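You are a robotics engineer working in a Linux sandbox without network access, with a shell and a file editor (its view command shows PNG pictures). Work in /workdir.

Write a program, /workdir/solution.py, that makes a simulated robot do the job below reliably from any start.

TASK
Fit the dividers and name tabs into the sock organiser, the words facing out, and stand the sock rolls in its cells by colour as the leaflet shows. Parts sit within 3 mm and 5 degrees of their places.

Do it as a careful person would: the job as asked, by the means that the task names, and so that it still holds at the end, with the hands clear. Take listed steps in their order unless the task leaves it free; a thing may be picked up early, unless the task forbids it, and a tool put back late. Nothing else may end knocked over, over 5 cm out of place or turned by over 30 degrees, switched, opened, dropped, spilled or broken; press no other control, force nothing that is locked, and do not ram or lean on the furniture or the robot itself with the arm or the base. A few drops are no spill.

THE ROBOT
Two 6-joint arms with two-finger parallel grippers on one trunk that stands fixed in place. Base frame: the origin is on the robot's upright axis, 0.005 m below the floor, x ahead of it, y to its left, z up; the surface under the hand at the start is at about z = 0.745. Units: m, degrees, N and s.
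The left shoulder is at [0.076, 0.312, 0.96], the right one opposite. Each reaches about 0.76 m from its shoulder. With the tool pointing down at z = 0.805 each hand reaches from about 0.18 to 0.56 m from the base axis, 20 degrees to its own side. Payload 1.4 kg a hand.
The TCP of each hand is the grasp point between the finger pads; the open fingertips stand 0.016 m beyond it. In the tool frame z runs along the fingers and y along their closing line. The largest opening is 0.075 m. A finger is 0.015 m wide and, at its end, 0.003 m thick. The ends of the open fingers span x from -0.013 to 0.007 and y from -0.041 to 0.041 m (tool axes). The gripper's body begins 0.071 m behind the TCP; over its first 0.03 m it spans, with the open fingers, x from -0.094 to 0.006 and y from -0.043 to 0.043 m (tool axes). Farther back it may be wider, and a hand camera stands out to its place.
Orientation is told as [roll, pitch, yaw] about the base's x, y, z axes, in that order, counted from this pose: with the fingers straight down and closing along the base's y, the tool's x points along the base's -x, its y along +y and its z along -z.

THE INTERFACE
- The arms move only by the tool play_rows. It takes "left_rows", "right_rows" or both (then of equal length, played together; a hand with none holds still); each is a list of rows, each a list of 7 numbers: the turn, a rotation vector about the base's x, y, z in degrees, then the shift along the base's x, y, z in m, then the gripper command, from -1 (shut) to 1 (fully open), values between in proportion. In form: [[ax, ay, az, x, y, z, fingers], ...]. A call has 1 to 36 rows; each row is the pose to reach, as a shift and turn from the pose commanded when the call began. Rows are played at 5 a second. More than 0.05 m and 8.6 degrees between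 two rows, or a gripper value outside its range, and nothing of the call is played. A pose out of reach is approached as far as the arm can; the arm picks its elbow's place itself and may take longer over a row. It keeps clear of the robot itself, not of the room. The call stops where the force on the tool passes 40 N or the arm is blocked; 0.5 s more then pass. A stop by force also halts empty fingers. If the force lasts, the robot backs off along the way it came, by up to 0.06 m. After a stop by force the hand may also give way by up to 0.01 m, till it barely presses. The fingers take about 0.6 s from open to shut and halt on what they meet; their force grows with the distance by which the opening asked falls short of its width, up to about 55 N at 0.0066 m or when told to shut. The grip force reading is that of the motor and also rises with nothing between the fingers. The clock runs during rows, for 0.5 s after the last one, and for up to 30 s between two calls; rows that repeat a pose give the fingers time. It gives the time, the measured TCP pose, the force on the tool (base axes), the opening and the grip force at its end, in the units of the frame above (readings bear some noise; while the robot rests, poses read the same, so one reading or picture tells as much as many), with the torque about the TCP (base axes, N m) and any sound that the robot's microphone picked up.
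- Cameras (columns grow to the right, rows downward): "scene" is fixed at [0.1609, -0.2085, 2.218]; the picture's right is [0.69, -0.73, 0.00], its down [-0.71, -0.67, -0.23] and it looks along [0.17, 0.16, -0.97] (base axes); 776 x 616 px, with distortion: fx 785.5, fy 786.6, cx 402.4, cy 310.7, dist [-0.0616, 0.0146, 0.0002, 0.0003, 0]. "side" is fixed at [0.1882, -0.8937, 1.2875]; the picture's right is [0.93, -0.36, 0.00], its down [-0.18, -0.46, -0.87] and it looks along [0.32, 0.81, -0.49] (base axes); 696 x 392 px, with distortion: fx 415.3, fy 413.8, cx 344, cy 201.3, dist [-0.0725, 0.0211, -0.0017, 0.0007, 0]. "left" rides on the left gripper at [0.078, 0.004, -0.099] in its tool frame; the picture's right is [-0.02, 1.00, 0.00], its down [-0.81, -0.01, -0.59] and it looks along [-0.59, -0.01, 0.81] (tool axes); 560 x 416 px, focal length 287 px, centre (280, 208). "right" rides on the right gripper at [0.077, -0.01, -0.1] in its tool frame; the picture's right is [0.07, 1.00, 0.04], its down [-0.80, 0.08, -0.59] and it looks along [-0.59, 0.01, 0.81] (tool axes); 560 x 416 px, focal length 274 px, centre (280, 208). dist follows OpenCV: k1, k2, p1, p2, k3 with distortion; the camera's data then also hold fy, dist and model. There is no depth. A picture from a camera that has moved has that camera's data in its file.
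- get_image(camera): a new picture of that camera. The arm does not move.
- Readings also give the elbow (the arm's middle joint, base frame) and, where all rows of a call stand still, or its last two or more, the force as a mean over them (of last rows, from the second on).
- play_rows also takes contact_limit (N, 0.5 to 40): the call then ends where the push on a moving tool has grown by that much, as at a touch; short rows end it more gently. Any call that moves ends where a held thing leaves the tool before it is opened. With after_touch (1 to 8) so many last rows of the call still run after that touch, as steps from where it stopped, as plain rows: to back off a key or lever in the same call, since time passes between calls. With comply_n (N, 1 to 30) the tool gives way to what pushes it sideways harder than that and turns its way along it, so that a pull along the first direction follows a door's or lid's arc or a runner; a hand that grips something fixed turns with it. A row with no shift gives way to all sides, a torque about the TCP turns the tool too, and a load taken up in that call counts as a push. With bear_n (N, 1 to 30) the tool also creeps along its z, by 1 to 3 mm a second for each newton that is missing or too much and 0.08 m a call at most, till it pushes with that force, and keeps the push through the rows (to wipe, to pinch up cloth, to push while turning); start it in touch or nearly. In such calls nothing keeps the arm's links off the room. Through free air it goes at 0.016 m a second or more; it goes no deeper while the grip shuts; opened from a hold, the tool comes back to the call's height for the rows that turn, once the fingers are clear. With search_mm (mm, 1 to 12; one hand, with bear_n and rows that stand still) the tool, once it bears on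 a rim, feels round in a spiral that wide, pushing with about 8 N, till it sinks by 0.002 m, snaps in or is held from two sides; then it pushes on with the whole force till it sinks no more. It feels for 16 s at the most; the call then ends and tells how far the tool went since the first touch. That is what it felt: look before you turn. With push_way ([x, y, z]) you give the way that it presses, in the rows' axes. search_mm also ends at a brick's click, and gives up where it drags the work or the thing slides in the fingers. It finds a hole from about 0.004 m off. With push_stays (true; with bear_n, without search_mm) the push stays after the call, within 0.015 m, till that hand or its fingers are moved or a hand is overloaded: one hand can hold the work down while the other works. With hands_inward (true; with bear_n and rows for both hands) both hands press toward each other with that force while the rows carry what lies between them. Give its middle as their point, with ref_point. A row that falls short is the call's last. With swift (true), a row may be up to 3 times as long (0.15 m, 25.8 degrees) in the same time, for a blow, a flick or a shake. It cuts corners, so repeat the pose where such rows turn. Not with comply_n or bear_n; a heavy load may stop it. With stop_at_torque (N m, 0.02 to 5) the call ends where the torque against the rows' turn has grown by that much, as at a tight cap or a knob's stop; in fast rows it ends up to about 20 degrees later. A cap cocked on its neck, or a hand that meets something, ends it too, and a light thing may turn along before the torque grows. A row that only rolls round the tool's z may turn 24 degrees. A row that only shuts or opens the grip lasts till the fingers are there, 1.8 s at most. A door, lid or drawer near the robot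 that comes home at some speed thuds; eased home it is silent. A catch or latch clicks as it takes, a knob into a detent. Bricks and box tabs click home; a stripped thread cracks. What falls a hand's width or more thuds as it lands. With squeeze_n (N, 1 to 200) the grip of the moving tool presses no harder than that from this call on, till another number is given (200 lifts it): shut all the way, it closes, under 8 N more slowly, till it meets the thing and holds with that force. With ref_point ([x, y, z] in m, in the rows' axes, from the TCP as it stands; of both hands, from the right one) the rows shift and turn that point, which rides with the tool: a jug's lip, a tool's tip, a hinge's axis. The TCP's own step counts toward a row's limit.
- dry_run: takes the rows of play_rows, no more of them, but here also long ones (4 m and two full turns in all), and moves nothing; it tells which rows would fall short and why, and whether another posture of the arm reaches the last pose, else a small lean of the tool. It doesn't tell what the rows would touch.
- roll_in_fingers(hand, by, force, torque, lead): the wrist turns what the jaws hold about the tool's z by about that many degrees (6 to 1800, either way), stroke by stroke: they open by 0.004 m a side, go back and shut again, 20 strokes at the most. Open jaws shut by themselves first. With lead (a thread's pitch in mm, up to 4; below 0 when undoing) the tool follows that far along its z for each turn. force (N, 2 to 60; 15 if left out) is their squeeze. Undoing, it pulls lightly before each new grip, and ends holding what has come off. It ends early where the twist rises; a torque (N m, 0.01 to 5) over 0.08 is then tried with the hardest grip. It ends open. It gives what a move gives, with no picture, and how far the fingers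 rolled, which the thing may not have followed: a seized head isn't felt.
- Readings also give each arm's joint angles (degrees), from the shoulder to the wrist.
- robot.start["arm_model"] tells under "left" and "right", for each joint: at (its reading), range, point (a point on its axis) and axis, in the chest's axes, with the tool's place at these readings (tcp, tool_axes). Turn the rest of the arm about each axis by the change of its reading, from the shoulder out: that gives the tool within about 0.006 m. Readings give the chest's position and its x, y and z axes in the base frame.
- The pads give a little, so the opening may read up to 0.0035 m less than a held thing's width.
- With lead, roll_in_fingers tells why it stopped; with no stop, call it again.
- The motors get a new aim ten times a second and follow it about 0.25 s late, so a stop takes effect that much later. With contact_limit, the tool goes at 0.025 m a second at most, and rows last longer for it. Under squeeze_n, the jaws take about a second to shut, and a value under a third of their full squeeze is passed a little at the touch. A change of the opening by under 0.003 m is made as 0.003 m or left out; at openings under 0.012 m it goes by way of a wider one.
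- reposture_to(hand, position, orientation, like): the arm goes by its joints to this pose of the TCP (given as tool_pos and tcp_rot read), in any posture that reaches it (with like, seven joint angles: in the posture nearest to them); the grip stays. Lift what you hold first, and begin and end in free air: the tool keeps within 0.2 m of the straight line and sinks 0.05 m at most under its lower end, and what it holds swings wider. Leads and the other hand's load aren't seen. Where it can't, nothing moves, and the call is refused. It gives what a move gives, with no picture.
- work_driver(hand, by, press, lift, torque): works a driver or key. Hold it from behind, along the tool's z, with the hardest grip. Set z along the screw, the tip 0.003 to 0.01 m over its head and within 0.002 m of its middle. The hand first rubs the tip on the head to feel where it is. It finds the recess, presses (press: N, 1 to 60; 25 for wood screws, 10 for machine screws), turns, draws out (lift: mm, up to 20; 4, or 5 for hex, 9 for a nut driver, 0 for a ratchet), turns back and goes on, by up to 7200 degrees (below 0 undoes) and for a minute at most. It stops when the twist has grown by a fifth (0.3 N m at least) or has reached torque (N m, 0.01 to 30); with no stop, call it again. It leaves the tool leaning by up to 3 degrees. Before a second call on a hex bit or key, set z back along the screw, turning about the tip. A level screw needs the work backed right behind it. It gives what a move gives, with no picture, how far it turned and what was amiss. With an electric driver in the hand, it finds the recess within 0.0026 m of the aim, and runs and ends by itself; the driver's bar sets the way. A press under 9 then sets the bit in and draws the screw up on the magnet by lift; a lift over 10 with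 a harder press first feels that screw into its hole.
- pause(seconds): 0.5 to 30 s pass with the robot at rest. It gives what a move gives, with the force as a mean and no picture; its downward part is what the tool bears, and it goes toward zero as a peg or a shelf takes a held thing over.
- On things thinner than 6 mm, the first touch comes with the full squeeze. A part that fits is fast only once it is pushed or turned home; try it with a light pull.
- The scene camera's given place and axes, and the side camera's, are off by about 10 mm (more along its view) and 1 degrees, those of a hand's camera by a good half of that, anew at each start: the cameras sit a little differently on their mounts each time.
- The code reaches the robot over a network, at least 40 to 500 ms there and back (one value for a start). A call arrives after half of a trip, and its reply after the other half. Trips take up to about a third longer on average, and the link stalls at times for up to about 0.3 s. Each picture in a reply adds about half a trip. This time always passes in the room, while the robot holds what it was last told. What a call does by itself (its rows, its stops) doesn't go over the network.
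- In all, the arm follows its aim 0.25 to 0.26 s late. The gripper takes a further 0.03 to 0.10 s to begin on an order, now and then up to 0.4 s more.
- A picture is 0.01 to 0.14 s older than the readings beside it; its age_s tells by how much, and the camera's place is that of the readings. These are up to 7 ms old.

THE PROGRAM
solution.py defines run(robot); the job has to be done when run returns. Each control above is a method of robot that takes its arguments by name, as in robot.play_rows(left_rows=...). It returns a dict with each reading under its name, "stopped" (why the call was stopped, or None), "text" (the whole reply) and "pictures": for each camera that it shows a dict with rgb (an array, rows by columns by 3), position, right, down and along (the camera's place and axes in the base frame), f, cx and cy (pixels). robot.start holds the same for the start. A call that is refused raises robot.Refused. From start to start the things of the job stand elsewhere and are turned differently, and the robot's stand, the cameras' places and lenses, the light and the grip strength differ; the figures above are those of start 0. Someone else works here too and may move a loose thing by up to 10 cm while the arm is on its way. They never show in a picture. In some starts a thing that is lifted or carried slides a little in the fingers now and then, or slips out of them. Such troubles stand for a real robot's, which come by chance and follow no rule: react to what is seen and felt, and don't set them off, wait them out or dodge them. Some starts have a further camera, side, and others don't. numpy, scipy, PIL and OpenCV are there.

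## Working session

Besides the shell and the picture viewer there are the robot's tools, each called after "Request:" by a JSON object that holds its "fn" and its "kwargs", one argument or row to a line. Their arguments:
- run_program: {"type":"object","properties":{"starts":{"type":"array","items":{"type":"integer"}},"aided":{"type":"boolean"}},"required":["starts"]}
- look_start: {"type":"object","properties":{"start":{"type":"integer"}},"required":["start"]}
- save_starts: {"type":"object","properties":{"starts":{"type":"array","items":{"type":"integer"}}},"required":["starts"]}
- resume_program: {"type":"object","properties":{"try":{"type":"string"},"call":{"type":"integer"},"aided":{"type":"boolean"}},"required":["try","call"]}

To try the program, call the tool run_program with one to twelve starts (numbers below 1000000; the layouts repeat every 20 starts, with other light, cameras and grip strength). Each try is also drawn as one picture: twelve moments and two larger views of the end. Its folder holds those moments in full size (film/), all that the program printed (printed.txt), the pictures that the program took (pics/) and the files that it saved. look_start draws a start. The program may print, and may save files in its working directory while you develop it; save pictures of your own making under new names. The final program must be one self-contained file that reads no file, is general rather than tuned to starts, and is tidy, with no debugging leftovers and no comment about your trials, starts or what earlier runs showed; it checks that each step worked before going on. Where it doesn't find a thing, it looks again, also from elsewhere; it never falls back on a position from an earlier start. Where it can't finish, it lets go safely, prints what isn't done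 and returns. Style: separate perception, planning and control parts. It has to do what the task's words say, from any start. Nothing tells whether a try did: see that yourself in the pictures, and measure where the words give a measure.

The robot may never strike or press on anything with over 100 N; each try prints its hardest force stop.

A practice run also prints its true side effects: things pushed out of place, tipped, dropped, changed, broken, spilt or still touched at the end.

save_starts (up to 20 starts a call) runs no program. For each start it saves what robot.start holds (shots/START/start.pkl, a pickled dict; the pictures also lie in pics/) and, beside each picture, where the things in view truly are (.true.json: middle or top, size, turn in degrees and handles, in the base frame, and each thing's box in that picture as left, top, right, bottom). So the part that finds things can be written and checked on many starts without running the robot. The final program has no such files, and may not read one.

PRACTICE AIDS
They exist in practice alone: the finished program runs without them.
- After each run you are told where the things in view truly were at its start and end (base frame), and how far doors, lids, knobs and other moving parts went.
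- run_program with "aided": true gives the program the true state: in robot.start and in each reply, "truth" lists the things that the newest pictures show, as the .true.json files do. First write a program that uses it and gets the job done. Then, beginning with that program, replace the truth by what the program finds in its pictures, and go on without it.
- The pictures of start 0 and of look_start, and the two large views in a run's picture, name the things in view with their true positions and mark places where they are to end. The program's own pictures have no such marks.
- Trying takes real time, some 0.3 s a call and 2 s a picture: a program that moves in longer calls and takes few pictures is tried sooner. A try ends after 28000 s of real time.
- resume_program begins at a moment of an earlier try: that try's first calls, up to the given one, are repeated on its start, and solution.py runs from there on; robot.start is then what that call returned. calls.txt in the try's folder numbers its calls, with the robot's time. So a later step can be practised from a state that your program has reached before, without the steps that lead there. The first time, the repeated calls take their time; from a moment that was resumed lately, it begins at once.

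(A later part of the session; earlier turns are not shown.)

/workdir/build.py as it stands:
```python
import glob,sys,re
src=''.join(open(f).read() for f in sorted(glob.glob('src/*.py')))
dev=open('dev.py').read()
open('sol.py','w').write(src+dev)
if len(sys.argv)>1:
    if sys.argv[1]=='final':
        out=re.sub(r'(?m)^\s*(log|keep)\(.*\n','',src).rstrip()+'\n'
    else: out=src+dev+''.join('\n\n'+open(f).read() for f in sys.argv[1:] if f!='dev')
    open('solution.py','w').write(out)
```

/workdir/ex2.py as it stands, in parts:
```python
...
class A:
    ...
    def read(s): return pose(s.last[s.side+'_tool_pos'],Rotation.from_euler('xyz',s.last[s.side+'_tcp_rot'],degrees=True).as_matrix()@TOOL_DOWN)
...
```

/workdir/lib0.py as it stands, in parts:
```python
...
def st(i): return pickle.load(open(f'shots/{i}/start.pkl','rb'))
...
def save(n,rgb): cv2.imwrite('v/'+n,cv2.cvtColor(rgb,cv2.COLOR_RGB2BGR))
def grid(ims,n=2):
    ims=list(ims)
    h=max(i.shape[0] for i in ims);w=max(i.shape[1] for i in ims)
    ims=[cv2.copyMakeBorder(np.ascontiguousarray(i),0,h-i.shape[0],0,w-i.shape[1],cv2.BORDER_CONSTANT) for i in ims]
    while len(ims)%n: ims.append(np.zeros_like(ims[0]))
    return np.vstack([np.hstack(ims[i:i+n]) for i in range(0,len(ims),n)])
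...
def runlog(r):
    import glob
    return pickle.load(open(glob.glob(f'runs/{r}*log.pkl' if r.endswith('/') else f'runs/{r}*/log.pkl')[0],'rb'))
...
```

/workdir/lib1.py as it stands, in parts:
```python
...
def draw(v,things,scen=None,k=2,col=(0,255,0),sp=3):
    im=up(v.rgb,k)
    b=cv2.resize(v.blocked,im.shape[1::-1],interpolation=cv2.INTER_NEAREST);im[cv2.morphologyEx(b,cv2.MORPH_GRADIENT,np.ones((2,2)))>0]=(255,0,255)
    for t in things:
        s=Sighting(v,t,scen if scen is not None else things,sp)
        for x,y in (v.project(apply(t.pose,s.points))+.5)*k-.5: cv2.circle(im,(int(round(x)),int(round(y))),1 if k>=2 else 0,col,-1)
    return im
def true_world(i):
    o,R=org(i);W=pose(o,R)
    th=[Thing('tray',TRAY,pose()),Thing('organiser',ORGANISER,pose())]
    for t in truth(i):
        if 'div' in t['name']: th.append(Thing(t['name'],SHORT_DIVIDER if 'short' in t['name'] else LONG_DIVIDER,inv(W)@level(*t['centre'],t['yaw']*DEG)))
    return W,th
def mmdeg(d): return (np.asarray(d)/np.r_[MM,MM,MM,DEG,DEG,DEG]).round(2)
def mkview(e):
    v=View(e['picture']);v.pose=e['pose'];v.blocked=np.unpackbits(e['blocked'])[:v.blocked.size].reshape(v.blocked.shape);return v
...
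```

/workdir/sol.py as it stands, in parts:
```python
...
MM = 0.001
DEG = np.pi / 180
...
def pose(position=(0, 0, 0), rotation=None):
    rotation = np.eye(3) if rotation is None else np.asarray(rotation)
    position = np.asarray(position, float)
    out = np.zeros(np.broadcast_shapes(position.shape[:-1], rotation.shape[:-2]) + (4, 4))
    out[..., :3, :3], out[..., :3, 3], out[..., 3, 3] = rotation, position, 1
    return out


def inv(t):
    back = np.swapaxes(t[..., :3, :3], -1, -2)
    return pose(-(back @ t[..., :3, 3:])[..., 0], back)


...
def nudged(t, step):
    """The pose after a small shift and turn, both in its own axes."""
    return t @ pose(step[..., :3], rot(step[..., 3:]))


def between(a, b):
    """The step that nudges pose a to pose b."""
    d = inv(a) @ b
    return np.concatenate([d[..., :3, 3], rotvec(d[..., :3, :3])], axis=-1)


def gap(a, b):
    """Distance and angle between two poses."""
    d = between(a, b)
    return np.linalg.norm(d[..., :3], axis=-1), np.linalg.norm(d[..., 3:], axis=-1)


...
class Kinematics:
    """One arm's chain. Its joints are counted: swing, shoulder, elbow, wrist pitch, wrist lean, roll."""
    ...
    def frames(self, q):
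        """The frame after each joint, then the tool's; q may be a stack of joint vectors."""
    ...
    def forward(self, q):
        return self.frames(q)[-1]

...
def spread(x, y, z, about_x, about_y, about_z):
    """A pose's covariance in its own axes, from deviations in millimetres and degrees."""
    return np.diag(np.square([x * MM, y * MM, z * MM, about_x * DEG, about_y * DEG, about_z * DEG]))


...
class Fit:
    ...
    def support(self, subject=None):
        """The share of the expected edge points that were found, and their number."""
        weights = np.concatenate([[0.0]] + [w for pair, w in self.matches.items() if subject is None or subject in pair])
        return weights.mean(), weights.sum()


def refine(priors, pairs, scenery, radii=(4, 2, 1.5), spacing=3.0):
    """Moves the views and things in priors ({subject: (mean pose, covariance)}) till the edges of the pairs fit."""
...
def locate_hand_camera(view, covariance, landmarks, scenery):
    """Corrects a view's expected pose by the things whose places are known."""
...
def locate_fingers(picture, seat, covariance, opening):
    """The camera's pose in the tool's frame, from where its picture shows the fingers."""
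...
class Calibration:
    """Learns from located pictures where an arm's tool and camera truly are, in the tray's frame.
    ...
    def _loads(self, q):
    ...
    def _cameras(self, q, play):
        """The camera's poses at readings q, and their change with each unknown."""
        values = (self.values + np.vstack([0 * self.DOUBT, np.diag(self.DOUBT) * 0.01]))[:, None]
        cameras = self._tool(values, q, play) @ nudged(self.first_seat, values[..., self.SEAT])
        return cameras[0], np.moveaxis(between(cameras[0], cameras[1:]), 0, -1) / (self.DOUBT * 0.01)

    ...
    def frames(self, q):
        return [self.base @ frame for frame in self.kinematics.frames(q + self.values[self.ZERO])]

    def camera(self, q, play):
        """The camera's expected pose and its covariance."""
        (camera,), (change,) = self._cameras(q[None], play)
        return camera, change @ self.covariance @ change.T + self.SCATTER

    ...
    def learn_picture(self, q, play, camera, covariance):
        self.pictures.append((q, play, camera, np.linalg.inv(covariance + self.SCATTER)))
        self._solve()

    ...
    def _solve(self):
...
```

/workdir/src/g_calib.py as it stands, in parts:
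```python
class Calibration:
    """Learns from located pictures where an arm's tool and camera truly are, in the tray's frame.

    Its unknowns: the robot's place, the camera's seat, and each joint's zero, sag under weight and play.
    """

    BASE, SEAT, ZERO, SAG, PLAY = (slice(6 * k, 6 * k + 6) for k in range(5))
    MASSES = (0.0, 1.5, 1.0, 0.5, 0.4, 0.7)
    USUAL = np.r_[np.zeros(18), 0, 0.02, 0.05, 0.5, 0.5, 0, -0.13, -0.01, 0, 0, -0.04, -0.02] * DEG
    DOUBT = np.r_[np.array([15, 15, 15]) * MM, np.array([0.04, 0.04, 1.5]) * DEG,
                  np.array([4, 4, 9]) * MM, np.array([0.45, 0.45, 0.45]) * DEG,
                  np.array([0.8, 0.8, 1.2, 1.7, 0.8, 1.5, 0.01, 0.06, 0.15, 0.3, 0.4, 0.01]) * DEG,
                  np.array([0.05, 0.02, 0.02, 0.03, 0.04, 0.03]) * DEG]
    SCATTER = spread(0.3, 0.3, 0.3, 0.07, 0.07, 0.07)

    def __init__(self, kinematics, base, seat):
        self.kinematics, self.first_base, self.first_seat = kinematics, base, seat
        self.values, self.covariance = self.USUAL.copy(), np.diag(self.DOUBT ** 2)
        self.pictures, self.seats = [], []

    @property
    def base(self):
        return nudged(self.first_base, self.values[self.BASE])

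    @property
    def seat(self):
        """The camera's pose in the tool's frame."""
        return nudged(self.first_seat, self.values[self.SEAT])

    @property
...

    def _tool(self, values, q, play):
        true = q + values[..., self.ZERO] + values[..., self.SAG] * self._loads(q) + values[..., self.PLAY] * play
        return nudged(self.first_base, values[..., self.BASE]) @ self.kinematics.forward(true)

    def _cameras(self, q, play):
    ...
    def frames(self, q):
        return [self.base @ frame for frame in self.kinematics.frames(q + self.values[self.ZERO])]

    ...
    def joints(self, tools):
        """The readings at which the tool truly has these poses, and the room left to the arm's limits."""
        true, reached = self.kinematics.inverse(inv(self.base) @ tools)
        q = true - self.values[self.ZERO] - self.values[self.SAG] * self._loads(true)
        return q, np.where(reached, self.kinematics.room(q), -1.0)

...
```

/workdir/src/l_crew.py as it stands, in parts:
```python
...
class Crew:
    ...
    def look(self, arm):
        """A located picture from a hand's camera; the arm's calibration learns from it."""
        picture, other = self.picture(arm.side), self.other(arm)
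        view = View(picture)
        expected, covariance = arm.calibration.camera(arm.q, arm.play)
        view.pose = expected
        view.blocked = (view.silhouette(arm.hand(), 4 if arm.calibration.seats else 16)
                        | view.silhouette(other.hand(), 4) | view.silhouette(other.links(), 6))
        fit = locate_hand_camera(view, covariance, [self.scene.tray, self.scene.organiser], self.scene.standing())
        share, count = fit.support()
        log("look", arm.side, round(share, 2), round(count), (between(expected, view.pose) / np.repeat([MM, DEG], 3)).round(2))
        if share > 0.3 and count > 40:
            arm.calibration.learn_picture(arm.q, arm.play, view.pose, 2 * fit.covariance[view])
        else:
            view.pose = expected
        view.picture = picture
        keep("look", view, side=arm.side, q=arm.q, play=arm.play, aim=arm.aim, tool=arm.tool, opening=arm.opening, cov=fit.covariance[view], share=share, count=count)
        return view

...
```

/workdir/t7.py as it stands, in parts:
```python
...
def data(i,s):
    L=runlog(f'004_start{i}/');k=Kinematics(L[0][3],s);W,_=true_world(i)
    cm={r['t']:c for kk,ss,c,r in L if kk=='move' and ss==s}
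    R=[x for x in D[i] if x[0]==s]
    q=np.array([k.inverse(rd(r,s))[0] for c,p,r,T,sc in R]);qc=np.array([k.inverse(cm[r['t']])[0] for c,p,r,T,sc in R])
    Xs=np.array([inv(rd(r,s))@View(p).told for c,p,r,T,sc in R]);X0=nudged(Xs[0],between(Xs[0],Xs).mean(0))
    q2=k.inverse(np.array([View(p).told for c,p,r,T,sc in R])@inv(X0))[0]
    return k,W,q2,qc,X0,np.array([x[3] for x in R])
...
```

View /workdir/v/a.png

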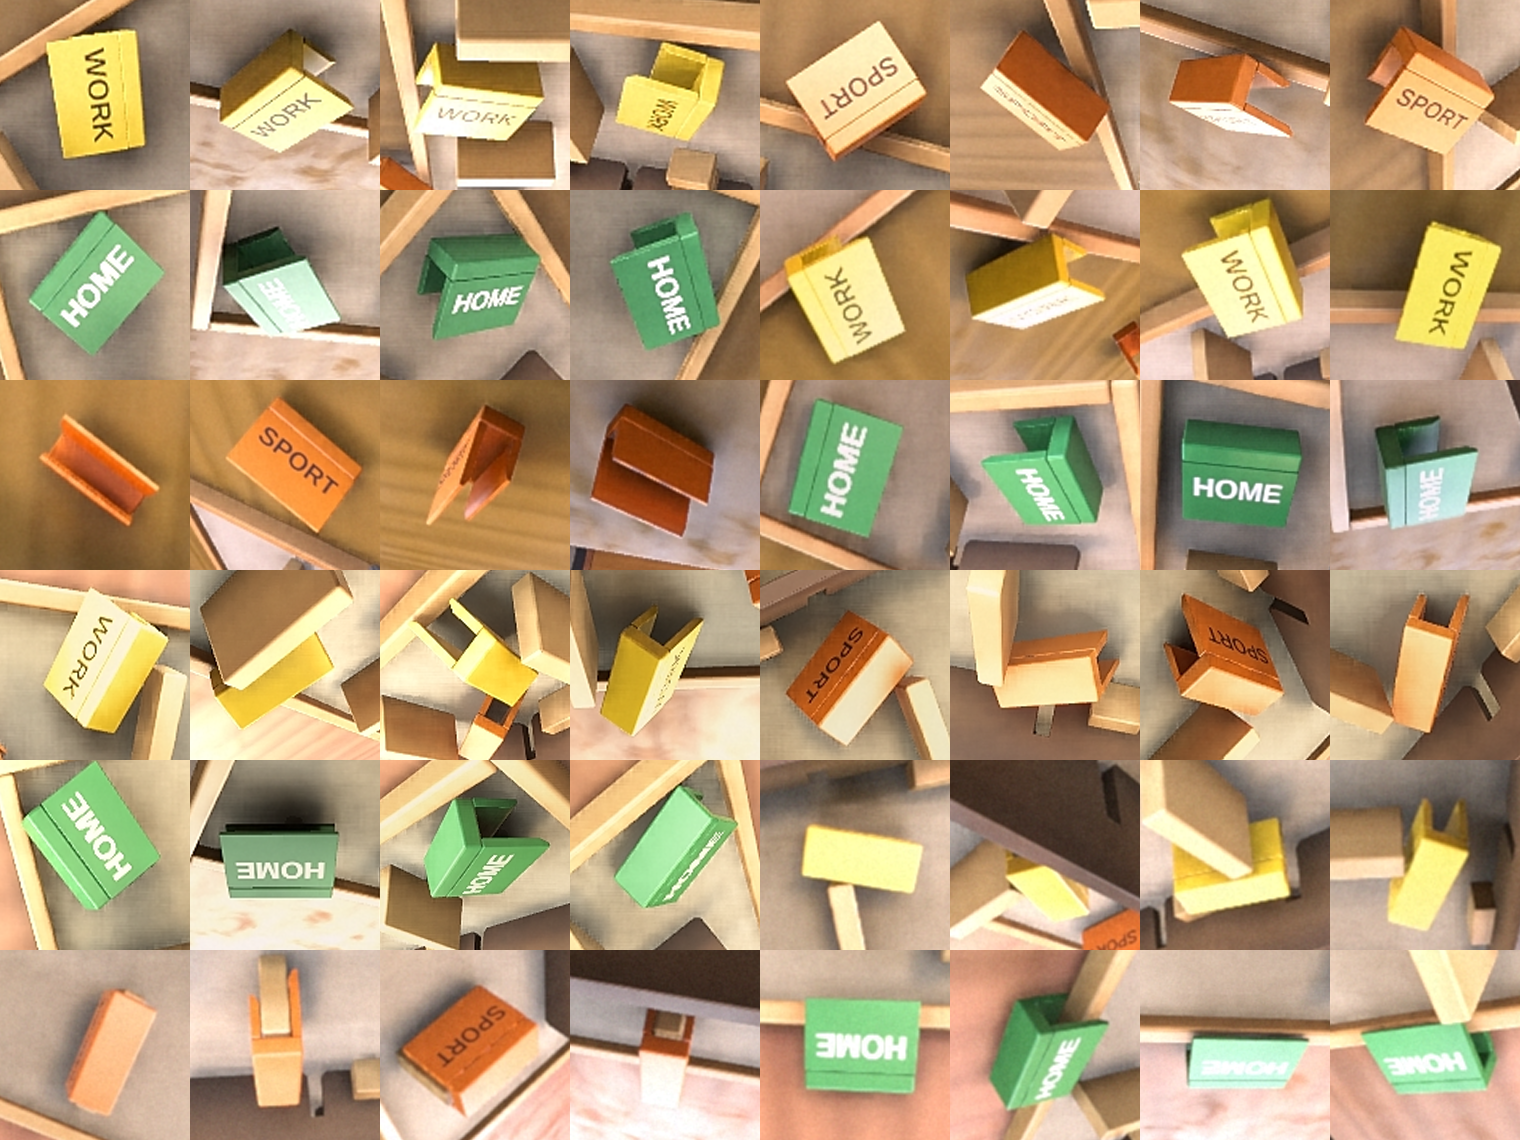

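```bash
cd /workdir && cat > t15.py <<'E'
from lib1 import *
from scipy.optimize import least_squares
out={}
for i in (2,10,13,15,17,18):
    L=runlog(f'009_start{i}/');W,th=true_world(i)
    for e in L[1:]:
        v=mkview(e);f=refine({v:(v.pose,spread(5,5,5,2,2,2))},[(v,t) for t in th[:2]],th,(3,2,1.5,1),3)
        out.setdefault((i,e['side']),[]).append(dict(q=e['q'],play=e['play'],pose=v.pose,cov=f.covariance[v],sup=f.support(),name=e['name'],told=v.told))
    for s in('left','right'): out[i,s]=(Kinematics(st(i),s),W,L[0]['cal'][s][1],out[i,s])
pickle.dump(out,open('v/cal9.pkl','wb'))
E
python3 t15.py; cat > t16.py <<'E'
from lib1 import *
D=pickle.load(open('v/cal9.pkl','rb'))
for (i,s),(k,W,seat,E) in D.items():
    c=Calibration(k,inv(W),seat)
    for e in E[:8]: c.learn_picture(e['q'],e['play'],e['pose'],2*e['cov'])
    print(i,s,'base',mmdeg(c.values[:6]),mmdeg(np.sqrt(np.diag(c.covariance))[:6])[:3],'seat',mmdeg(c.values[6:12]),'zero',(c.values[12:18]/DEG).round(2),'foot',k.foot)
    if (i,s) in((10,'right'),):
        print(k.links/MM)
        for e in E: print('  ',e['name'][:6],np.round(e['sup'],2),mmdeg(between(c.camera(e['q'],e['play'])[0],e['pose'])),mmdeg(np.sqrt(np.diag(e['cov']))),mmdeg(between(k.forward(e['q'])@seat,e['told']))[:3])
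E
python3 t16.py
```

```text
2 left base [15.31 -0.29 -1.45  0.08 -0.1   0.13] [3.68 1.05 0.85] seat [-0.41 -2.07 11.05  0.2   0.14  0.3 ] zero [ 0.26 -0.01 -0.11  3.57 -0.01 -1.77] foot [0.06 0.3  0.92]
2 right base [-5.69 -1.63  0.82 -0.15 -0.13 -0.  ] [3.63 1.01 0.65] seat [ 2.27  1.19 13.13  0.09  0.22 -0.31] zero [ 0.09 -0.19 -0.15 -1.91  0.18  3.43] foot [ 0.06 -0.3   0.92]
10 left base [15.54  0.29 -2.13  0.05 -0.08 -0.62] [3.65 1.07 0.81] seat [-1.6  -3.81 -4.67  0.31 -0.04 -0.04] zero [ 0.05 -0.04  0.15  4.11  2.63  0.35] foot [0.06 0.3  0.92]
10 right base [ 6.18  0.84  0.51 -0.1  -0.11  0.19] [3.65 1.11 0.82] seat [ 5.01 -0.69  6.34  0.01  0.03 -0.29] zero [-0.04  0.56 -0.2   1.73 -1.58  1.17] foot [ 0.06 -0.3   0.92]
[[  20.02    0.     40.9 ]
 [  -0.05    0.    263.99]
 [ 244.97    0.     60.05]
 [   0.01    0.    -74.05]
 [   0.      0.      0.  ]
 [ -43.94    0.   -166.34]]
   look [  0.65 900.15] [ 0.22 -0.99  0.26 -0.26 -0.29  0.08] [0.15 0.14 0.06 0.03 0.03 0.02] [-0.32  0.22 -0.49]
   look [  0.51 688.94] [ 0.29 -0.49  0.02 -0.19  0.14 -0.19] [0.14 0.19 0.09 0.03 0.03 0.03] [ 0.09 -0.01 -0.27]
   look [  0.7  791.57] [-1.   -0.04  1.35  0.52 -0.17  0.57] [0.12 0.21 0.12 0.04 0.03 0.02] [-0.68  0.31 -0.  ]
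   look [  0.51 750.87] [ 0.58  2.15  0.09  0.54 -0.19  0.15] [0.16 0.15 0.09 0.03 0.03 0.02] [-0.35  0.19 -0.03]
   look [  0.57 771.99] [ 0.04  0.8   1.15  0.    0.26 -0.36] [0.29 0.17 0.15 0.03 0.04 0.04] [0.26 0.1  0.72]
   look [  0.19 312.81] [-5.18  0.27 -1.51 -0.34  0.32  0.01] [0.28 0.43 0.16 0.07 0.05 0.03] [-0.06  0.58 -0.45]
   look [  0.57 700.94] [ 0.79 -0.13 -0.33 -0.1  -0.1  -0.02] [0.14 0.19 0.08 0.04 0.02 0.02] [-0.02 -0.1   0.01]
   look [  0.55 712.56] [-0.08  0.2  -0.52  0.23  0.2  -0.01] [0.2  0.2  0.09 0.03 0.03 0.03] [-0.29 -0.18 -0.21]
   yellow [  0.31 186.82] [ 1.01 -1.48  0.69  0.09 -0.71 -0.05] [0.75 0.8  0.38 0.23 0.21 0.09] [0.26 0.23 0.37]
   yellow [  0.42 318.16] [ 0.41 -2.6  -2.63 -0.72  0.34 -0.05] [0.21 0.35 0.38 0.12 0.09 0.09] [-0.26 -0.09  0.01]
   yellow [  0.22 236.73] [-0.62  0.08 -0.21 -0.12  0.21 -0.33] [0.25 0.22 0.21 0.04 0.04 0.04] [-0.8  -0.18 -0.29]
   yellow [  0.32 301.81] [-1.29  2.7  -2.1  -0.02 -0.21  0.06] [0.33 0.16 0.18 0.04 0.06 0.04] [-0.2   0.13 -0.11]
   orange [  0.64 318.23] [-5.17  5.66  0.24  1.11  0.65  0.12] [0.72 0.84 0.38 0.26 0.23 0.02] [-0.34  0.46 -0.54]
   orange [  0.32 233.11] [-7.71 -0.3   4.35 -0.16  1.15  0.25] [0.27 0.18 0.17 0.04 0.06 0.03] [-0.13 -0.18 -1.03]
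   orange [  0.55 289.16] [ 1.98  1.58  1.43 -0.3  -0.01  0.66] [0.22 0.16 0.11 0.06 0.06 0.1 ] [-0.25 -0.37  0.17]
   orange [ 0.17 30.08] [-0.34  2.75 -9.34 -1.7   0.09  0.26] [3.57 2.14 2.57 0.28 1.08 0.86] [ 0.25 -0.36  0.12]
   green  [  0.4  319.69] [ 1.35 -0.82 -3.43 -0.28 -0.11  0.89] [0.61 0.42 0.31 0.13 0.18 0.04] [-0.59  0.65  0.17]
   green  [  0.39 435.37] [-1.06  2.46  2.21  0.27 -0.6  -0.35] [0.13 0.13 0.13 0.03 0.03 0.03] [-0.15 -0.24 -0.34]
   green  [  0.57 620.86] [ 0.97  1.5   1.56 -0.48  0.11  0.58] [0.09 0.16 0.11 0.04 0.02 0.02] [0.25 0.02 0.43]
   green  [  0.57 318.65] [ 2.42  0.17 -1.38  0.29 -0.39  0.65] [0.18 0.29 0.25 0.1  0.06 0.04] [-0.45 -0.01  0.08]
   div [  0.74 848.48] [ 0.51  1.98 -3.33  0.48  0.07  0.4 ] [0.21 0.13 0.06 0.03 0.04 0.02] [-0.06  0.48 -0.08]
   div [  0.5  755.01] [ 0.65  1.29  0.95 -0.12  0.16  0.3 ] [0.09 0.1  0.07 0.02 0.02 0.01] [-0.26 -0.13  0.13]
   div [  0.32 361.1 ] [ 1.47 -3.28 -2.9  -0.48  0.07  0.32] [0.43 0.28 0.12 0.06 0.08 0.03] [-0.01 -0.21 -0.15]
   div [  0.63 398.1 ] [ 1.03  0.36 -0.23  0.02  0.14  0.57] [0.19 0.19 0.13 0.05 0.05 0.02] [-0.02 -0.63 -0.17]
13 left base [10.46  3.98 -1.33  0.11 -0.09 -0.44] [3.65 1.1  0.93] seat [-0.36  1.82  4.95 -0.26  0.44  0.1 ] zero [ 0.02 -0.42  0.8   1.81  1.24  2.51] foot [0.06 0.3  0.92]
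13 right base [ 2.01  5.69  0.27 -0.1  -0.09  0.04] [3.65 1.11 0.77] seat [-1.26 -1.61  6.65 -0.36  0.61 -0.13] zero [-0.03  0.06 -0.43 -0.1  -1.54  5.46] foot [ 0.06 -0.3   0.92]
15 left base [ 5.32 -0.43  0.42  0.12 -0.13  0.3 ] [3.65 1.   0.75] seat [ -3.65   3.42 -12.64  -0.75  -0.31  -0.11] zero [ 0.17 -0.5   0.23  0.15  0.1   0.01] foot [0.06 0.3  0.92]
15 right base [20.26 -5.42 -4.92 -0.09 -0.05  0.41] [3.64 1.04 0.72] seat [-3.9   1.1  -6.53 -0.37  0.19 -0.11] zero [-0.17 -0.3  -0.37  4.83  1.43  3.54] foot [ 0.06 -0.3   0.92]
17 left base [-11.54   3.33   0.65  -0.02  -0.05  -0.74] [3.64 1.03 0.65] seat [-1.27 -6.32 -1.92 -0.28  0.29  0.09] zero [-0.39 -0.68 -0.19 -2.27  2.24  2.02] foot [0.06 0.3  0.92]
17 right base [ 2.94  2.32  0.12 -0.08 -0.08  0.03] [3.66 1.07 0.83] seat [ 3.93  3.59  9.1   0.55 -0.09 -0.22] zero [-0.04 -0.98  0.72  0.69 -1.44 -0.12] foot [ 0.06 -0.3   0.92]
18 left base [ 7.75  0.52 -1.78  0.11 -0.11 -0.13] [3.64 1.01 0.74] seat [ 1.01 -0.89  3.54  0.05 -0.18 -0.1 ] zero [ 0.08 -0.42 -0.31  1.88  0.85 -0.56] foot [0.06 0.3  0.92]
18 right base [ 8.92  0.15 -0.94 -0.12 -0.09  0.02] [3.64 1.02 0.68] seat [-5.82  0.75 -1.2  -0.79  0.45  0.24] zero [-0.13 -0.19  0.09  1.72 -0.03  2.73] foot [ 0.06 -0.3   0.92]
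```

```bash
cd /workdir && cat t7.py | head -30; cat > t17.py <<'E'
from lib1 import *
from t7 import data,D as D4
D=pickle.load(open('v/cal9.pkl','rb'));SETS=[]
for (i,s),(k,W,seat,E) in D.items():
    E=[e for e in E if e['sup'][0]>.48 and e['sup'][1]>380]
    SETS.append((k,W,seat,np.array([e['q'] for e in E]),np.array([e['play'] for e in E]),np.array([e['pose'] for e in E]),np.array([e['cov'] for e in E])))
for i in D4:
    for s in('left','right'):
        k,W,q,qc,X0,T=data(i,s);SETS.append((k,W,X0,q,np.tanh((qc-q)/(.1*DEG)),T,np.tile(np.median(np.concatenate([x[6] for x in SETS[:12]]),axis=0)*.7+spread(.05,.05,.05,.01,.01,.01),(len(q),1,1))))
print([len(x[3]) for x in SETS])
def feats(k,W,seat,q,pl,T,cov):
    c=Calibration(k,inv(W),seat);c.USUAL=c.USUAL*0;c.DOUBT=c.DOUBT.copy();c.DOUBT[18:]*=.001;c.DOUBT[3:5]*=.01;c.values*=0
    c.pictures=[(q[j],pl[j],T[j],np.linalg.inv(cov[j]+10*c.SCATTER)) for j in range(len(q))];c._solve();c._solve()
    cam,J=c._cameras(q,pl);r=between(cam,T)+J@c.values
    Fr=c.frames(q);R=np.swapaxes(cam[:,:3,:3],1,2)
    def turn(p,a): return np.c_[(R@np.cross(a,cam[:,:3,3]-p)[...,None])[...,0],(R@a[...,None])[...,0]]*DEG
    def shift(a): return np.c_[(R@a[...,None])[...,0],0*a]*MM
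    F={'basexy':[J[...,0]*MM,J[...,1]*MM],'basez':[J[...,2]*MM],'baseyaw':[J[...,5]*DEG],'basetilt':[J[...,3]*DEG,J[...,4]*DEG],'seatt':[J[...,6+j]*MM for j in range(3)],'seatr':[J[...,9+j]*DEG for j in range(3)]}
    ld=c._loads(q);tcp=Fr[6][:,:3,3]
    for j in range(6):
        ax=Fr[j][:,:3,:3]@k.AXES[j];z=turn(Fr[j][:,:3,3],ax);F[f'zero{j}']=[z];F[f'zrot{j}']=[turn(tcp,ax)]
        F[f'gain{j}']=[z*(q[:,j]-q[:,j].mean())[:,None]];F[f'play{j}']=[z*pl[:,j:j+1]]
        if j: F[f'sag{j}']=[z*ld[:,j:j+1]]
        for h in(1,2): F[f'h{h}_{j}']=[z*np.sin(h*q[:,j:j+1]),z*np.cos(h*q[:,j:j+1])]
        F[f'link{j}']=[shift(Fr[j][:,:3,a]) for a in range(3)]
        F[f'tilt{j}']=[turn(Fr[j][:,:3,3],Fr[j][:,:3,a]) for a in range(3) if not k.AXES[j][a]]
    F['wrot']=[turn(tcp,np.tile(a,(len(q),1))) for a in np.eye(3)]
    F['trot']=[turn(tcp,Fr[6][:,:3,a]) for a in range(3)]
    return r,{n:np.stack(f,-1).reshape(len(q)*6,-1) for n,f in F.items()},cov,[F[f'zero{j}'][0] for j in range(6)]
A=[feats(*x) for x in SETS];pickle.dump(A,open('v/feats.pkl','wb'))
E
python3 t17.py; cat > t18.py <<'E'
from lib1 import *
from scipy.linalg import block_diag
from scipy.optimize import minimize
A=pickle.load(open('v/feats.pkl','rb'));names=list(A[0][1])
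KS=[]
for r,F,cov,Zj in A:
    n=len(r);K=[F[x]@F[x].T for x in names]+[block_diag(*cov),block_diag(*[spread(1,1,1,0,0,0)]*n),block_diag(*[spread(0,0,0,1,1,1)]*n)]+[block_diag(*[np.outer(x,x) for x in z]) for z in Zj];KS.append((r.ravel()*1e3,np.array(K)*1e6))
names+=['cov','nt','nr']+[f'jn{j}' for j in range(6)]
def f(x):
    v=np.exp(2*x);L=0;g=0
    for r,K in KS:
        C=np.tensordot(v,K,1);P=np.linalg.inv(C);a=P@r;L+=.5*(r@a+np.linalg.slogdet(C)[1]);g=g+v*np.tensordot(K,P-np.outer(a,a),2)
    return L,g
R=minimize(f,np.full(len(names),-1.),jac=True,method='L-BFGS-B',bounds=[(-7,4)]*len(names))
print(R.fun,{n:round(float(np.exp(x)),3) for n,x in zip(names,R.x) if x>-4.6})
E
python3 t18.py
```

```text
from lib1 import *
from scipy.optimize import least_squares
import sys
D=pickle.load(open('v/cal2.pkl','rb'))
def torque(k,q):
    F=k.frames(q);m=[0,1.47,0.98,0.47,0.40,0.7]
    com=[k.links[0]/2,k.links[1]/2,k.links[2]*[.5,0,.9],np.array([.0,0,-.055]),np.array([0,0,-.03]),np.array([0,0,-.08])]
    C=[(F[j]@np.r_[com[j],1])[...,:3] for j in range(6)];out=[]
    for j in range(6):
        t=sum(np.cross(C[l]-F[j][...,:3,3],-9.81*m[l]*Z) for l in range(j,6));out.append((t*(F[j][...,:3,:3]@k.AXES[j])).sum(-1))
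    return np.stack(out,-1)
def data(i,s):
    L=runlog(f'004_start{i}/');k=Kinematics(L[0][3],s);W,_=true_world(i)
    cm={r['t']:c for kk,ss,c,r in L if kk=='move' and ss==s}
    R=[x for x in D[i] if x[0]==s]
    q=np.array([k.inverse(rd(r,s))[0] for c,p,r,T,sc in R]);qc=np.array([k.inverse(cm[r['t']])[0] for c,p,r,T,sc in R])
    Xs=np.array([inv(rd(r,s))@View(p).told for c,p,r,T,sc in R]);X0=nudged(Xs[0],between(Xs[0],Xs).mean(0))
    q2=k.inverse(np.array([View(p).told for c,p,r,T,sc in R])@inv(X0))[0]
    return k,W,q2,qc,X0,np.array([x[3] for x in R])
if __name__=='__main__':
  for i in D:
    for s in('left','right'):
        k,W,q,qc,X0,T=data(i,s);tau=torque(k,q)
        F={'off':(np.ones_like(q),2),'tau':(tau,1),'dir':(np.tanh((qc-q)/(.1*DEG)),.5),'sg':(np.tanh(tau/.05),.5),'scale':(q-q.mean(0),1),'sin':(np.sin(q),1),'cos':(np.cos(q),1)}
        print(i,s,end=' ')
        for use in(['off'],['off','tau'],['off','tau','dir'],['off','tau','sg'],['off','tau','scale'],['off','tau','sin','cos'],['off','tau','dir','sg','scale']):
            def res(x):
                dq=sum(F[u][0]*x[12+6*j:18+6*j]*F[u][1]*DEG for j,u in enumerate(use))
                P=nudged(inv(W),x[:6]*np.r_[3*MM,3*MM,1*MM,.05*DEG,.05*DEG,.4*DEG])@k.forward(q+dq)@nudged(X0,x[6:12]*np.r_[[5*MM]*3,[.6*DEG]*3])
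                return np.r_[(between(P,T)/np.r_[[.3*MM]*3,[.07*DEG]*3]).ravel(),x]
[10, 22, 10, 11, 9, 13, 10, 11, 10, 16, 12, 11, 22, 22, 22, 22, 22, 22, 22, 22]
1899.6503859017748 {'basexy': 15.266, 'basez': 3.389, 'baseyaw': 0.459, 'basetilt': 0.663, 'seatt': 3.903, 'seatr': 0.342, 'zero0': 0.037, 'zrot0': 0.06, 'gain0': 0.042, 'play0': 0.107, 'h1_0': 0.011, 'h2_0': 0.017, 'link0': 0.27, 'tilt0': 0.031, 'zero1': 0.329, 'zrot1': 0.051, 'play1': 0.016, 'sag1': 0.047, 'h2_1': 0.095, 'link1': 0.015, 'tilt1': 0.051, 'zero2': 0.363, 'zrot2': 0.051, 'play2': 0.019, 'h2_2': 0.034, 'zero3': 2.27, 'zrot3': 0.051, 'gain3': 0.081, 'sag3': 0.636, 'h1_3': 0.203, 'h2_3': 0.082, 'link3': 0.205, 'tilt3': 0.055, 'zero4': 1.11, 'play4': 0.019, 'sag4': 0.814, 'h2_4': 0.031, 'link4': 0.08, 'zero5': 2.512, 'zrot5': 0.053, 'gain5': 0.01, 'play5': 0.041, 'sag5': 0.368, 'h2_5': 0.035, 'link5': 3.894, 'tilt5': 0.011, 'cov': 2.483, 'nt': 0.257, 'nr': 0.019, 'jn0': 0.067, 'jn1': 0.023, 'jn3': 0.037, 'jn4': 0.041}
```

```bash
cd /workdir && cat >> t18.py <<'E'
v=dict(zip(names,np.exp(2*R.x)));show=['basexy','basez','basetilt','baseyaw','zero1','zero2','zero3','zero4','zero5','sag1','sag3','sag4','sag5','play0','h2_1','h1_3']
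print(show);M=[]
for (r,K),(_,F,_,_) in zip(KS,A):
    a=np.linalg.solve(np.tensordot(np.exp(2*R.x),K,1),r);M.append(np.concatenate([v[n]*F[n].T@a*1e3 for n in show]))
np.set_printoptions(precision=2,linewidth=200);print(np.array(M));print(np.mean(M,0));print(np.std(M,0))
E
python3 t18.py
```

```text
1899.6503859017748 {'basexy': 15.266, 'basez': 3.389, 'baseyaw': 0.459, 'basetilt': 0.663, 'seatt': 3.903, 'seatr': 0.342, 'zero0': 0.037, 'zrot0': 0.06, 'gain0': 0.042, 'play0': 0.107, 'h1_0': 0.011, 'h2_0': 0.017, 'link0': 0.27, 'tilt0': 0.031, 'zero1': 0.329, 'zrot1': 0.051, 'play1': 0.016, 'sag1': 0.047, 'h2_1': 0.095, 'link1': 0.015, 'tilt1': 0.051, 'zero2': 0.363, 'zrot2': 0.051, 'play2': 0.019, 'h2_2': 0.034, 'zero3': 2.27, 'zrot3': 0.051, 'gain3': 0.081, 'sag3': 0.636, 'h1_3': 0.203, 'h2_3': 0.082, 'link3': 0.205, 'tilt3': 0.055, 'zero4': 1.11, 'play4': 0.019, 'sag4': 0.814, 'h2_4': 0.031, 'link4': 0.08, 'zero5': 2.512, 'zrot5': 0.053, 'gain5': 0.01, 'play5': 0.041, 'sag5': 0.368, 'h2_5': 0.035, 'link5': 3.894, 'tilt5': 0.011, 'cov': 2.483, 'nt': 0.257, 'nr': 0.019, 'jn0': 0.067, 'jn1': 0.023, 'jn3': 0.037, 'jn4': 0.041}
['basexy', 'basez', 'basetilt', 'baseyaw', 'zero1', 'zero2', 'zero3', 'zero4', 'zero5', 'sag1', 'sag3', 'sag4', 'sag5', 'play0', 'h2_1', 'h1_3']
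[[34.83 -1.66 -3.82  0.02 -1.09  0.3   0.27  0.27  3.59 -0.27 -1.75  0.05  0.67  0.93 -0.   -0.09 -0.    0.02 -0.05  0.01]
 [ 0.48 -1.56 -0.48 -0.15 -0.52  0.13  0.03  0.08 -2.09  0.29  3.57  0.03  0.66  0.83  0.   -0.09  0.09  0.04 -0.09  0.19]
 [31.24  1.1  -4.    0.09 -0.92 -0.7   0.17  0.45  4.01  2.36  0.55  0.03  0.61  0.82 -0.   -0.02  0.05  0.03 -0.07  0.16]
 [27.51  1.65 -3.18 -0.05 -1.32  0.26  0.58  0.21  1.68 -1.08  0.93  0.05  0.66  0.89  0.   -0.07 -0.05  0.05  0.01  0.17]
 [22.3   4.57 -3.53  0.13 -0.79 -0.36 -0.05 -0.11  2.38  0.93  2.8   0.05  0.34  0.75  0.   -0.15  0.09  0.06 -0.17 -0.22]
 [23.34  6.66 -2.43 -0.06 -1.27 -0.15  0.37  0.63 -0.2  -0.97  5.57  0.04  0.57  0.64 -0.   -0.04  0.03  0.15 -0.1   0.27]
 [21.76 -1.63 -1.17  0.05 -1.05  0.37 -0.02  0.6   0.1  -0.18  0.07  0.06  0.7   0.82 -0.   -0.06  0.02  0.08 -0.08  0.13]
 [25.08 -5.37 -7.67 -0.16 -0.3   0.22 -0.12 -0.14  4.93  1.64  3.61  0.02  0.64  0.44  0.   -0.14 -0.17 -0.18 -0.05  0.24]
 [-8.66  2.    1.26 -0.12 -0.35 -1.13 -0.1  -0.02 -2.57  2.23  2.11  0.03  0.52  0.52  0.   -0.14  0.02  0.01 -0.11  0.17]
 [20.08  1.31 -0.7  -0.03 -1.07  0.18  0.12  0.62  0.37 -1.04 -0.45  0.07  0.76  0.69 -0.   -0.08 -0.04 -0.01  0.05  0.28]
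 [19.4  -1.59 -1.89 -0.   -0.77 -0.12  0.24 -0.    1.6   0.83 -0.44  0.06  0.71  0.76 -0.   -0.14 -0.11  0.01  0.    0.17]
 [22.54 -0.35 -3.19 -0.22 -0.83 -0.2   0.17  0.16  1.69  0.24  2.65  0.05  0.8   0.77 -0.   -0.04 -0.1  -0.04 -0.02  0.26]
 [22.58  1.18 -3.17  0.1  -1.03 -0.46  0.08  0.53  0.6   0.42 -2.95  0.03  0.6   0.58 -0.   -0.1   0.01 -0.   -0.05  0.13]
 [18.15  2.57 -3.7  -0.16 -0.88 -0.33  0.21 -0.14  0.95 -0.3   3.17  0.04  0.78  0.89 -0.   -0.1   0.01  0.06 -0.03  0.14]
 [18.53  5.4  -3.81  0.24 -0.45  0.06 -0.22  0.35  2.33 -0.05  1.56  0.02  0.81  0.75  0.   -0.08  0.05 -0.03 -0.04  0.08]
 [24.9  -1.25 -4.32 -0.12 -1.23  0.01  0.43 -0.09  1.19  0.01  0.24  0.05  0.56  1.01 -0.   -0.14  0.03  0.04 -0.03  0.07]
 [ 9.39 -1.4  -1.11  0.03 -0.87 -0.03  0.08  0.43 -1.49  0.47 -1.82  0.04  0.3   0.87 -0.   -0.11 -0.01  0.02 -0.03 -0.02]
 [25.57 -1.38 -2.19 -0.06 -1.09  0.2   0.47  0.19  1.64 -0.12  0.8   0.05  0.62  0.91 -0.   -0.14 -0.03  0.02 -0.02  0.08]
 [ 8.56  3.74 -3.66  0.33 -0.75  1.02  0.14 -0.24 -1.24 -2.21  0.38  0.04  0.36  0.93 -0.   -0.11 -0.01 -0.02 -0.01  0.02]
 [ 2.08 -3.16 -1.59 -0.27 -0.93  0.55  0.16  0.22 -3.04 -0.96  4.2   0.04  0.5   0.75 -0.   -0.1  -0.01  0.02  0.04  0.06]]
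[18.48  0.54 -2.72 -0.02 -0.88 -0.01  0.15  0.2   0.82  0.11  1.24  0.04  0.61  0.78 -0.   -0.1  -0.01  0.02 -0.04  0.12]
[10.59  2.96  1.82  0.15  0.28  0.45  0.2   0.27  2.1   1.1   2.16  0.01  0.14  0.14  0.    0.04  0.06  0.06  0.05  0.12]
```

```bash
cd /workdir && python3 - <<'E'
s=open('src/g_calib.py').read()
a=s.index("    Its unknowns");b=s.index("    @property\n    def seat(self)")
s=s[:a]+'''    Its unknowns: the pose of the arm's foot, the camera's seat, and each joint's zero, sag, play and ripple.
    """

    FOOT, SEAT, ZERO, SAG, PLAY, SINE, COSINE = (slice(6 * k, 6 * k + 6) for k in range(7))
    USUAL = np.r_[0, 0, 0, 0, -0.9, np.zeros(14), 0.045, 0, 0.62, 0.8, 0, -0.1, np.zeros(17)] * DEG
    DOUBT = np.r_[np.array([16, 14, 14]) * MM, np.array([0.2, 0.35, 1.2]) * DEG,
                  np.array([4, 4, 9]) * MM, np.array([0.4, 0.4, 0.4]) * DEG,
                  np.array([0.1, 0.35, 0.4, 2.4, 1.3, 2.6]) * DEG, np.array([0.01, 0.02, 0.02, 0.2, 0.2, 0.01]) * DEG,
                  np.array([0.04, 0.02, 0.02, 0.02, 0.02, 0.04]) * DEG, np.tile([0.02, 0.09, 0.04, 0.1, 0.03, 0.04], 2) * DEG]
    SCATTER = spread(0.45, 0.45, 0.35, 0.06, 0.06, 0.07)

    def __init__(self, kinematics, base, seat):
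        self.kinematics, self.first_foot, self.first_seat = kinematics, base @ pose(kinematics.foot), seat
        self.values, self.covariance = self.USUAL.copy(), np.diag(self.DOUBT ** 2)
        self.pictures, self.seats = [], []

    def _base(self, values):
        return nudged(self.first_foot, values[..., self.FOOT]) @ pose(-self.kinematics.foot)

    @property
    def base(self):
        """The frame in which the arm's readings hold."""
        return self._base(self.values)

'''+s[b:]
s=s.replace('''    def _tool(self, values, q, play):
        true = q + values[..., self.ZERO] + values[..., self.SAG] * self._loads(q) + values[..., self.PLAY] * play
        return nudged(self.first_base, values[..., self.BASE]) @ self.kinematics.forward(true)
''','''    def _errors(self, values, q, play=0.0):
        return (values[..., self.ZERO] + values[..., self.SAG] * self._loads(q) + values[..., self.PLAY] * play
                + values[..., self.SINE] * np.sin(2 * q) + values[..., self.COSINE] * np.cos(2 * q))

    def _tool(self, values, q, play):
        return self._base(values) @ self.kinematics.forward(q + self._errors(values, q, play))
''')
s=s.replace("self.kinematics.frames(q + self.values[self.ZERO])","self.kinematics.frames(q + self._errors(self.values, q))")
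s=s.replace("q = true - self.values[self.ZERO] - self.values[self.SAG] * self._loads(true)","q = true - self._errors(self.values, true - self.values[self.ZERO])")
open('src/g_calib.py','w').write(s)
s=open('src/l_crew.py').read()
s=s.replace("2 * fit.covariance[view])","6 * fit.covariance[view])")
open('src/l_crew.py','w').write(s)
E
python3 build.py; cat > t16.py <<'E'
from lib1 import *
ims=[]
for i in (2,10,13,15,17,18):
    L=runlog(f'009_start{i}/');W,th=true_world(i)
    for s in('left','right'):
        k=Kinematics(st(i),s);c=Calibration(k,*L[0]['cal'][s]);errs=[];sup=[];fe=[]
        for n,e in enumerate([e for e in L[1:] if e['side']==s]):
            v=mkview(e);ex,cov=c.camera(e['q'],e['play']);v.pose=ex;f=locate_hand_camera(v,cov,th[:2],th);sh,cnt=f.support()
            errs.append(gap(ex@inv(c.seat),v.pose@inv(c.seat))[0]/MM);sup.append(int(sh*100));e['pose']=v.pose
            if sh<.33: ims.append(draw(v,th[:2],th,k=1))
            if sh>.3 and cnt>40: c.learn_picture(e['q'],e['play'],v.pose,6*f.covariance[v])
            if 3<=n<8:
                seat,cv,sh=locate_fingers(e['picture'],c.seat,c.seat_doubt,e['opening']);fe.append(seat)
        print(i,s,np.round(errs,1),'\n   ',sup,'\n    fingers',np.round([between(pose(),c.seat@inv(x))[:3]/MM for x in fe],1).tolist())
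    pickle.dump(L,open(f'v/tabs{i}.pkl','wb'))
save('a.png',grid(ims[:6],3))
E
python3 t16.py
```

```text
Traceback (most recent call last):
  File "/workdir/t16.py", line 8, in <module>
    v=mkview(e);ex,cov=c.camera(e['q'],e['play']);v.pose=ex;f=locate_hand_camera(v,cov,th[:2],th);sh,cnt=f.support()
                       ~~~~~~~~^^^^^^^^^^^^^^^^^^
  File "/workdir/sol.py", line 686, in camera
    (camera,), (change,) = self._cameras(q[None], play)
                           ~~~~~~~~~~~~~^^^^^^^^^^^^^^^
  File "/workdir/sol.py", line 675, in _cameras
    cameras = self._tool(values, q, play) @ nudged(self.first_seat, values[..., self.SEAT])
              ~~~~~~~~~~^^^^^^^^^^^^^^^^^
  File "/workdir/sol.py", line 670, in _tool
    return self._base(values) @ self.kinematics.forward(q + self._errors(values, q, play))
                                                            ~~~~~~~~~~~~^^^^^^^^^^^^^^^^^
  File "/workdir/sol.py", line 666, in _errors
    return (values[..., self.ZERO] + values[..., self.SAG] * self._loads(q) + values[..., self.PLAY] * play
                                                             ~~~~~~~~~~~^^^
  File "/workdir/sol.py", line 661, in _loads
    lever = sum(m * (c - frames[j][..., :3, 3]) for m, c in zip(self.MASSES[j:], middles[j:]))
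                                                                ^^^^^^^^^^^
AttributeError: 'Calibration' object has no attribute 'MASSES'
```

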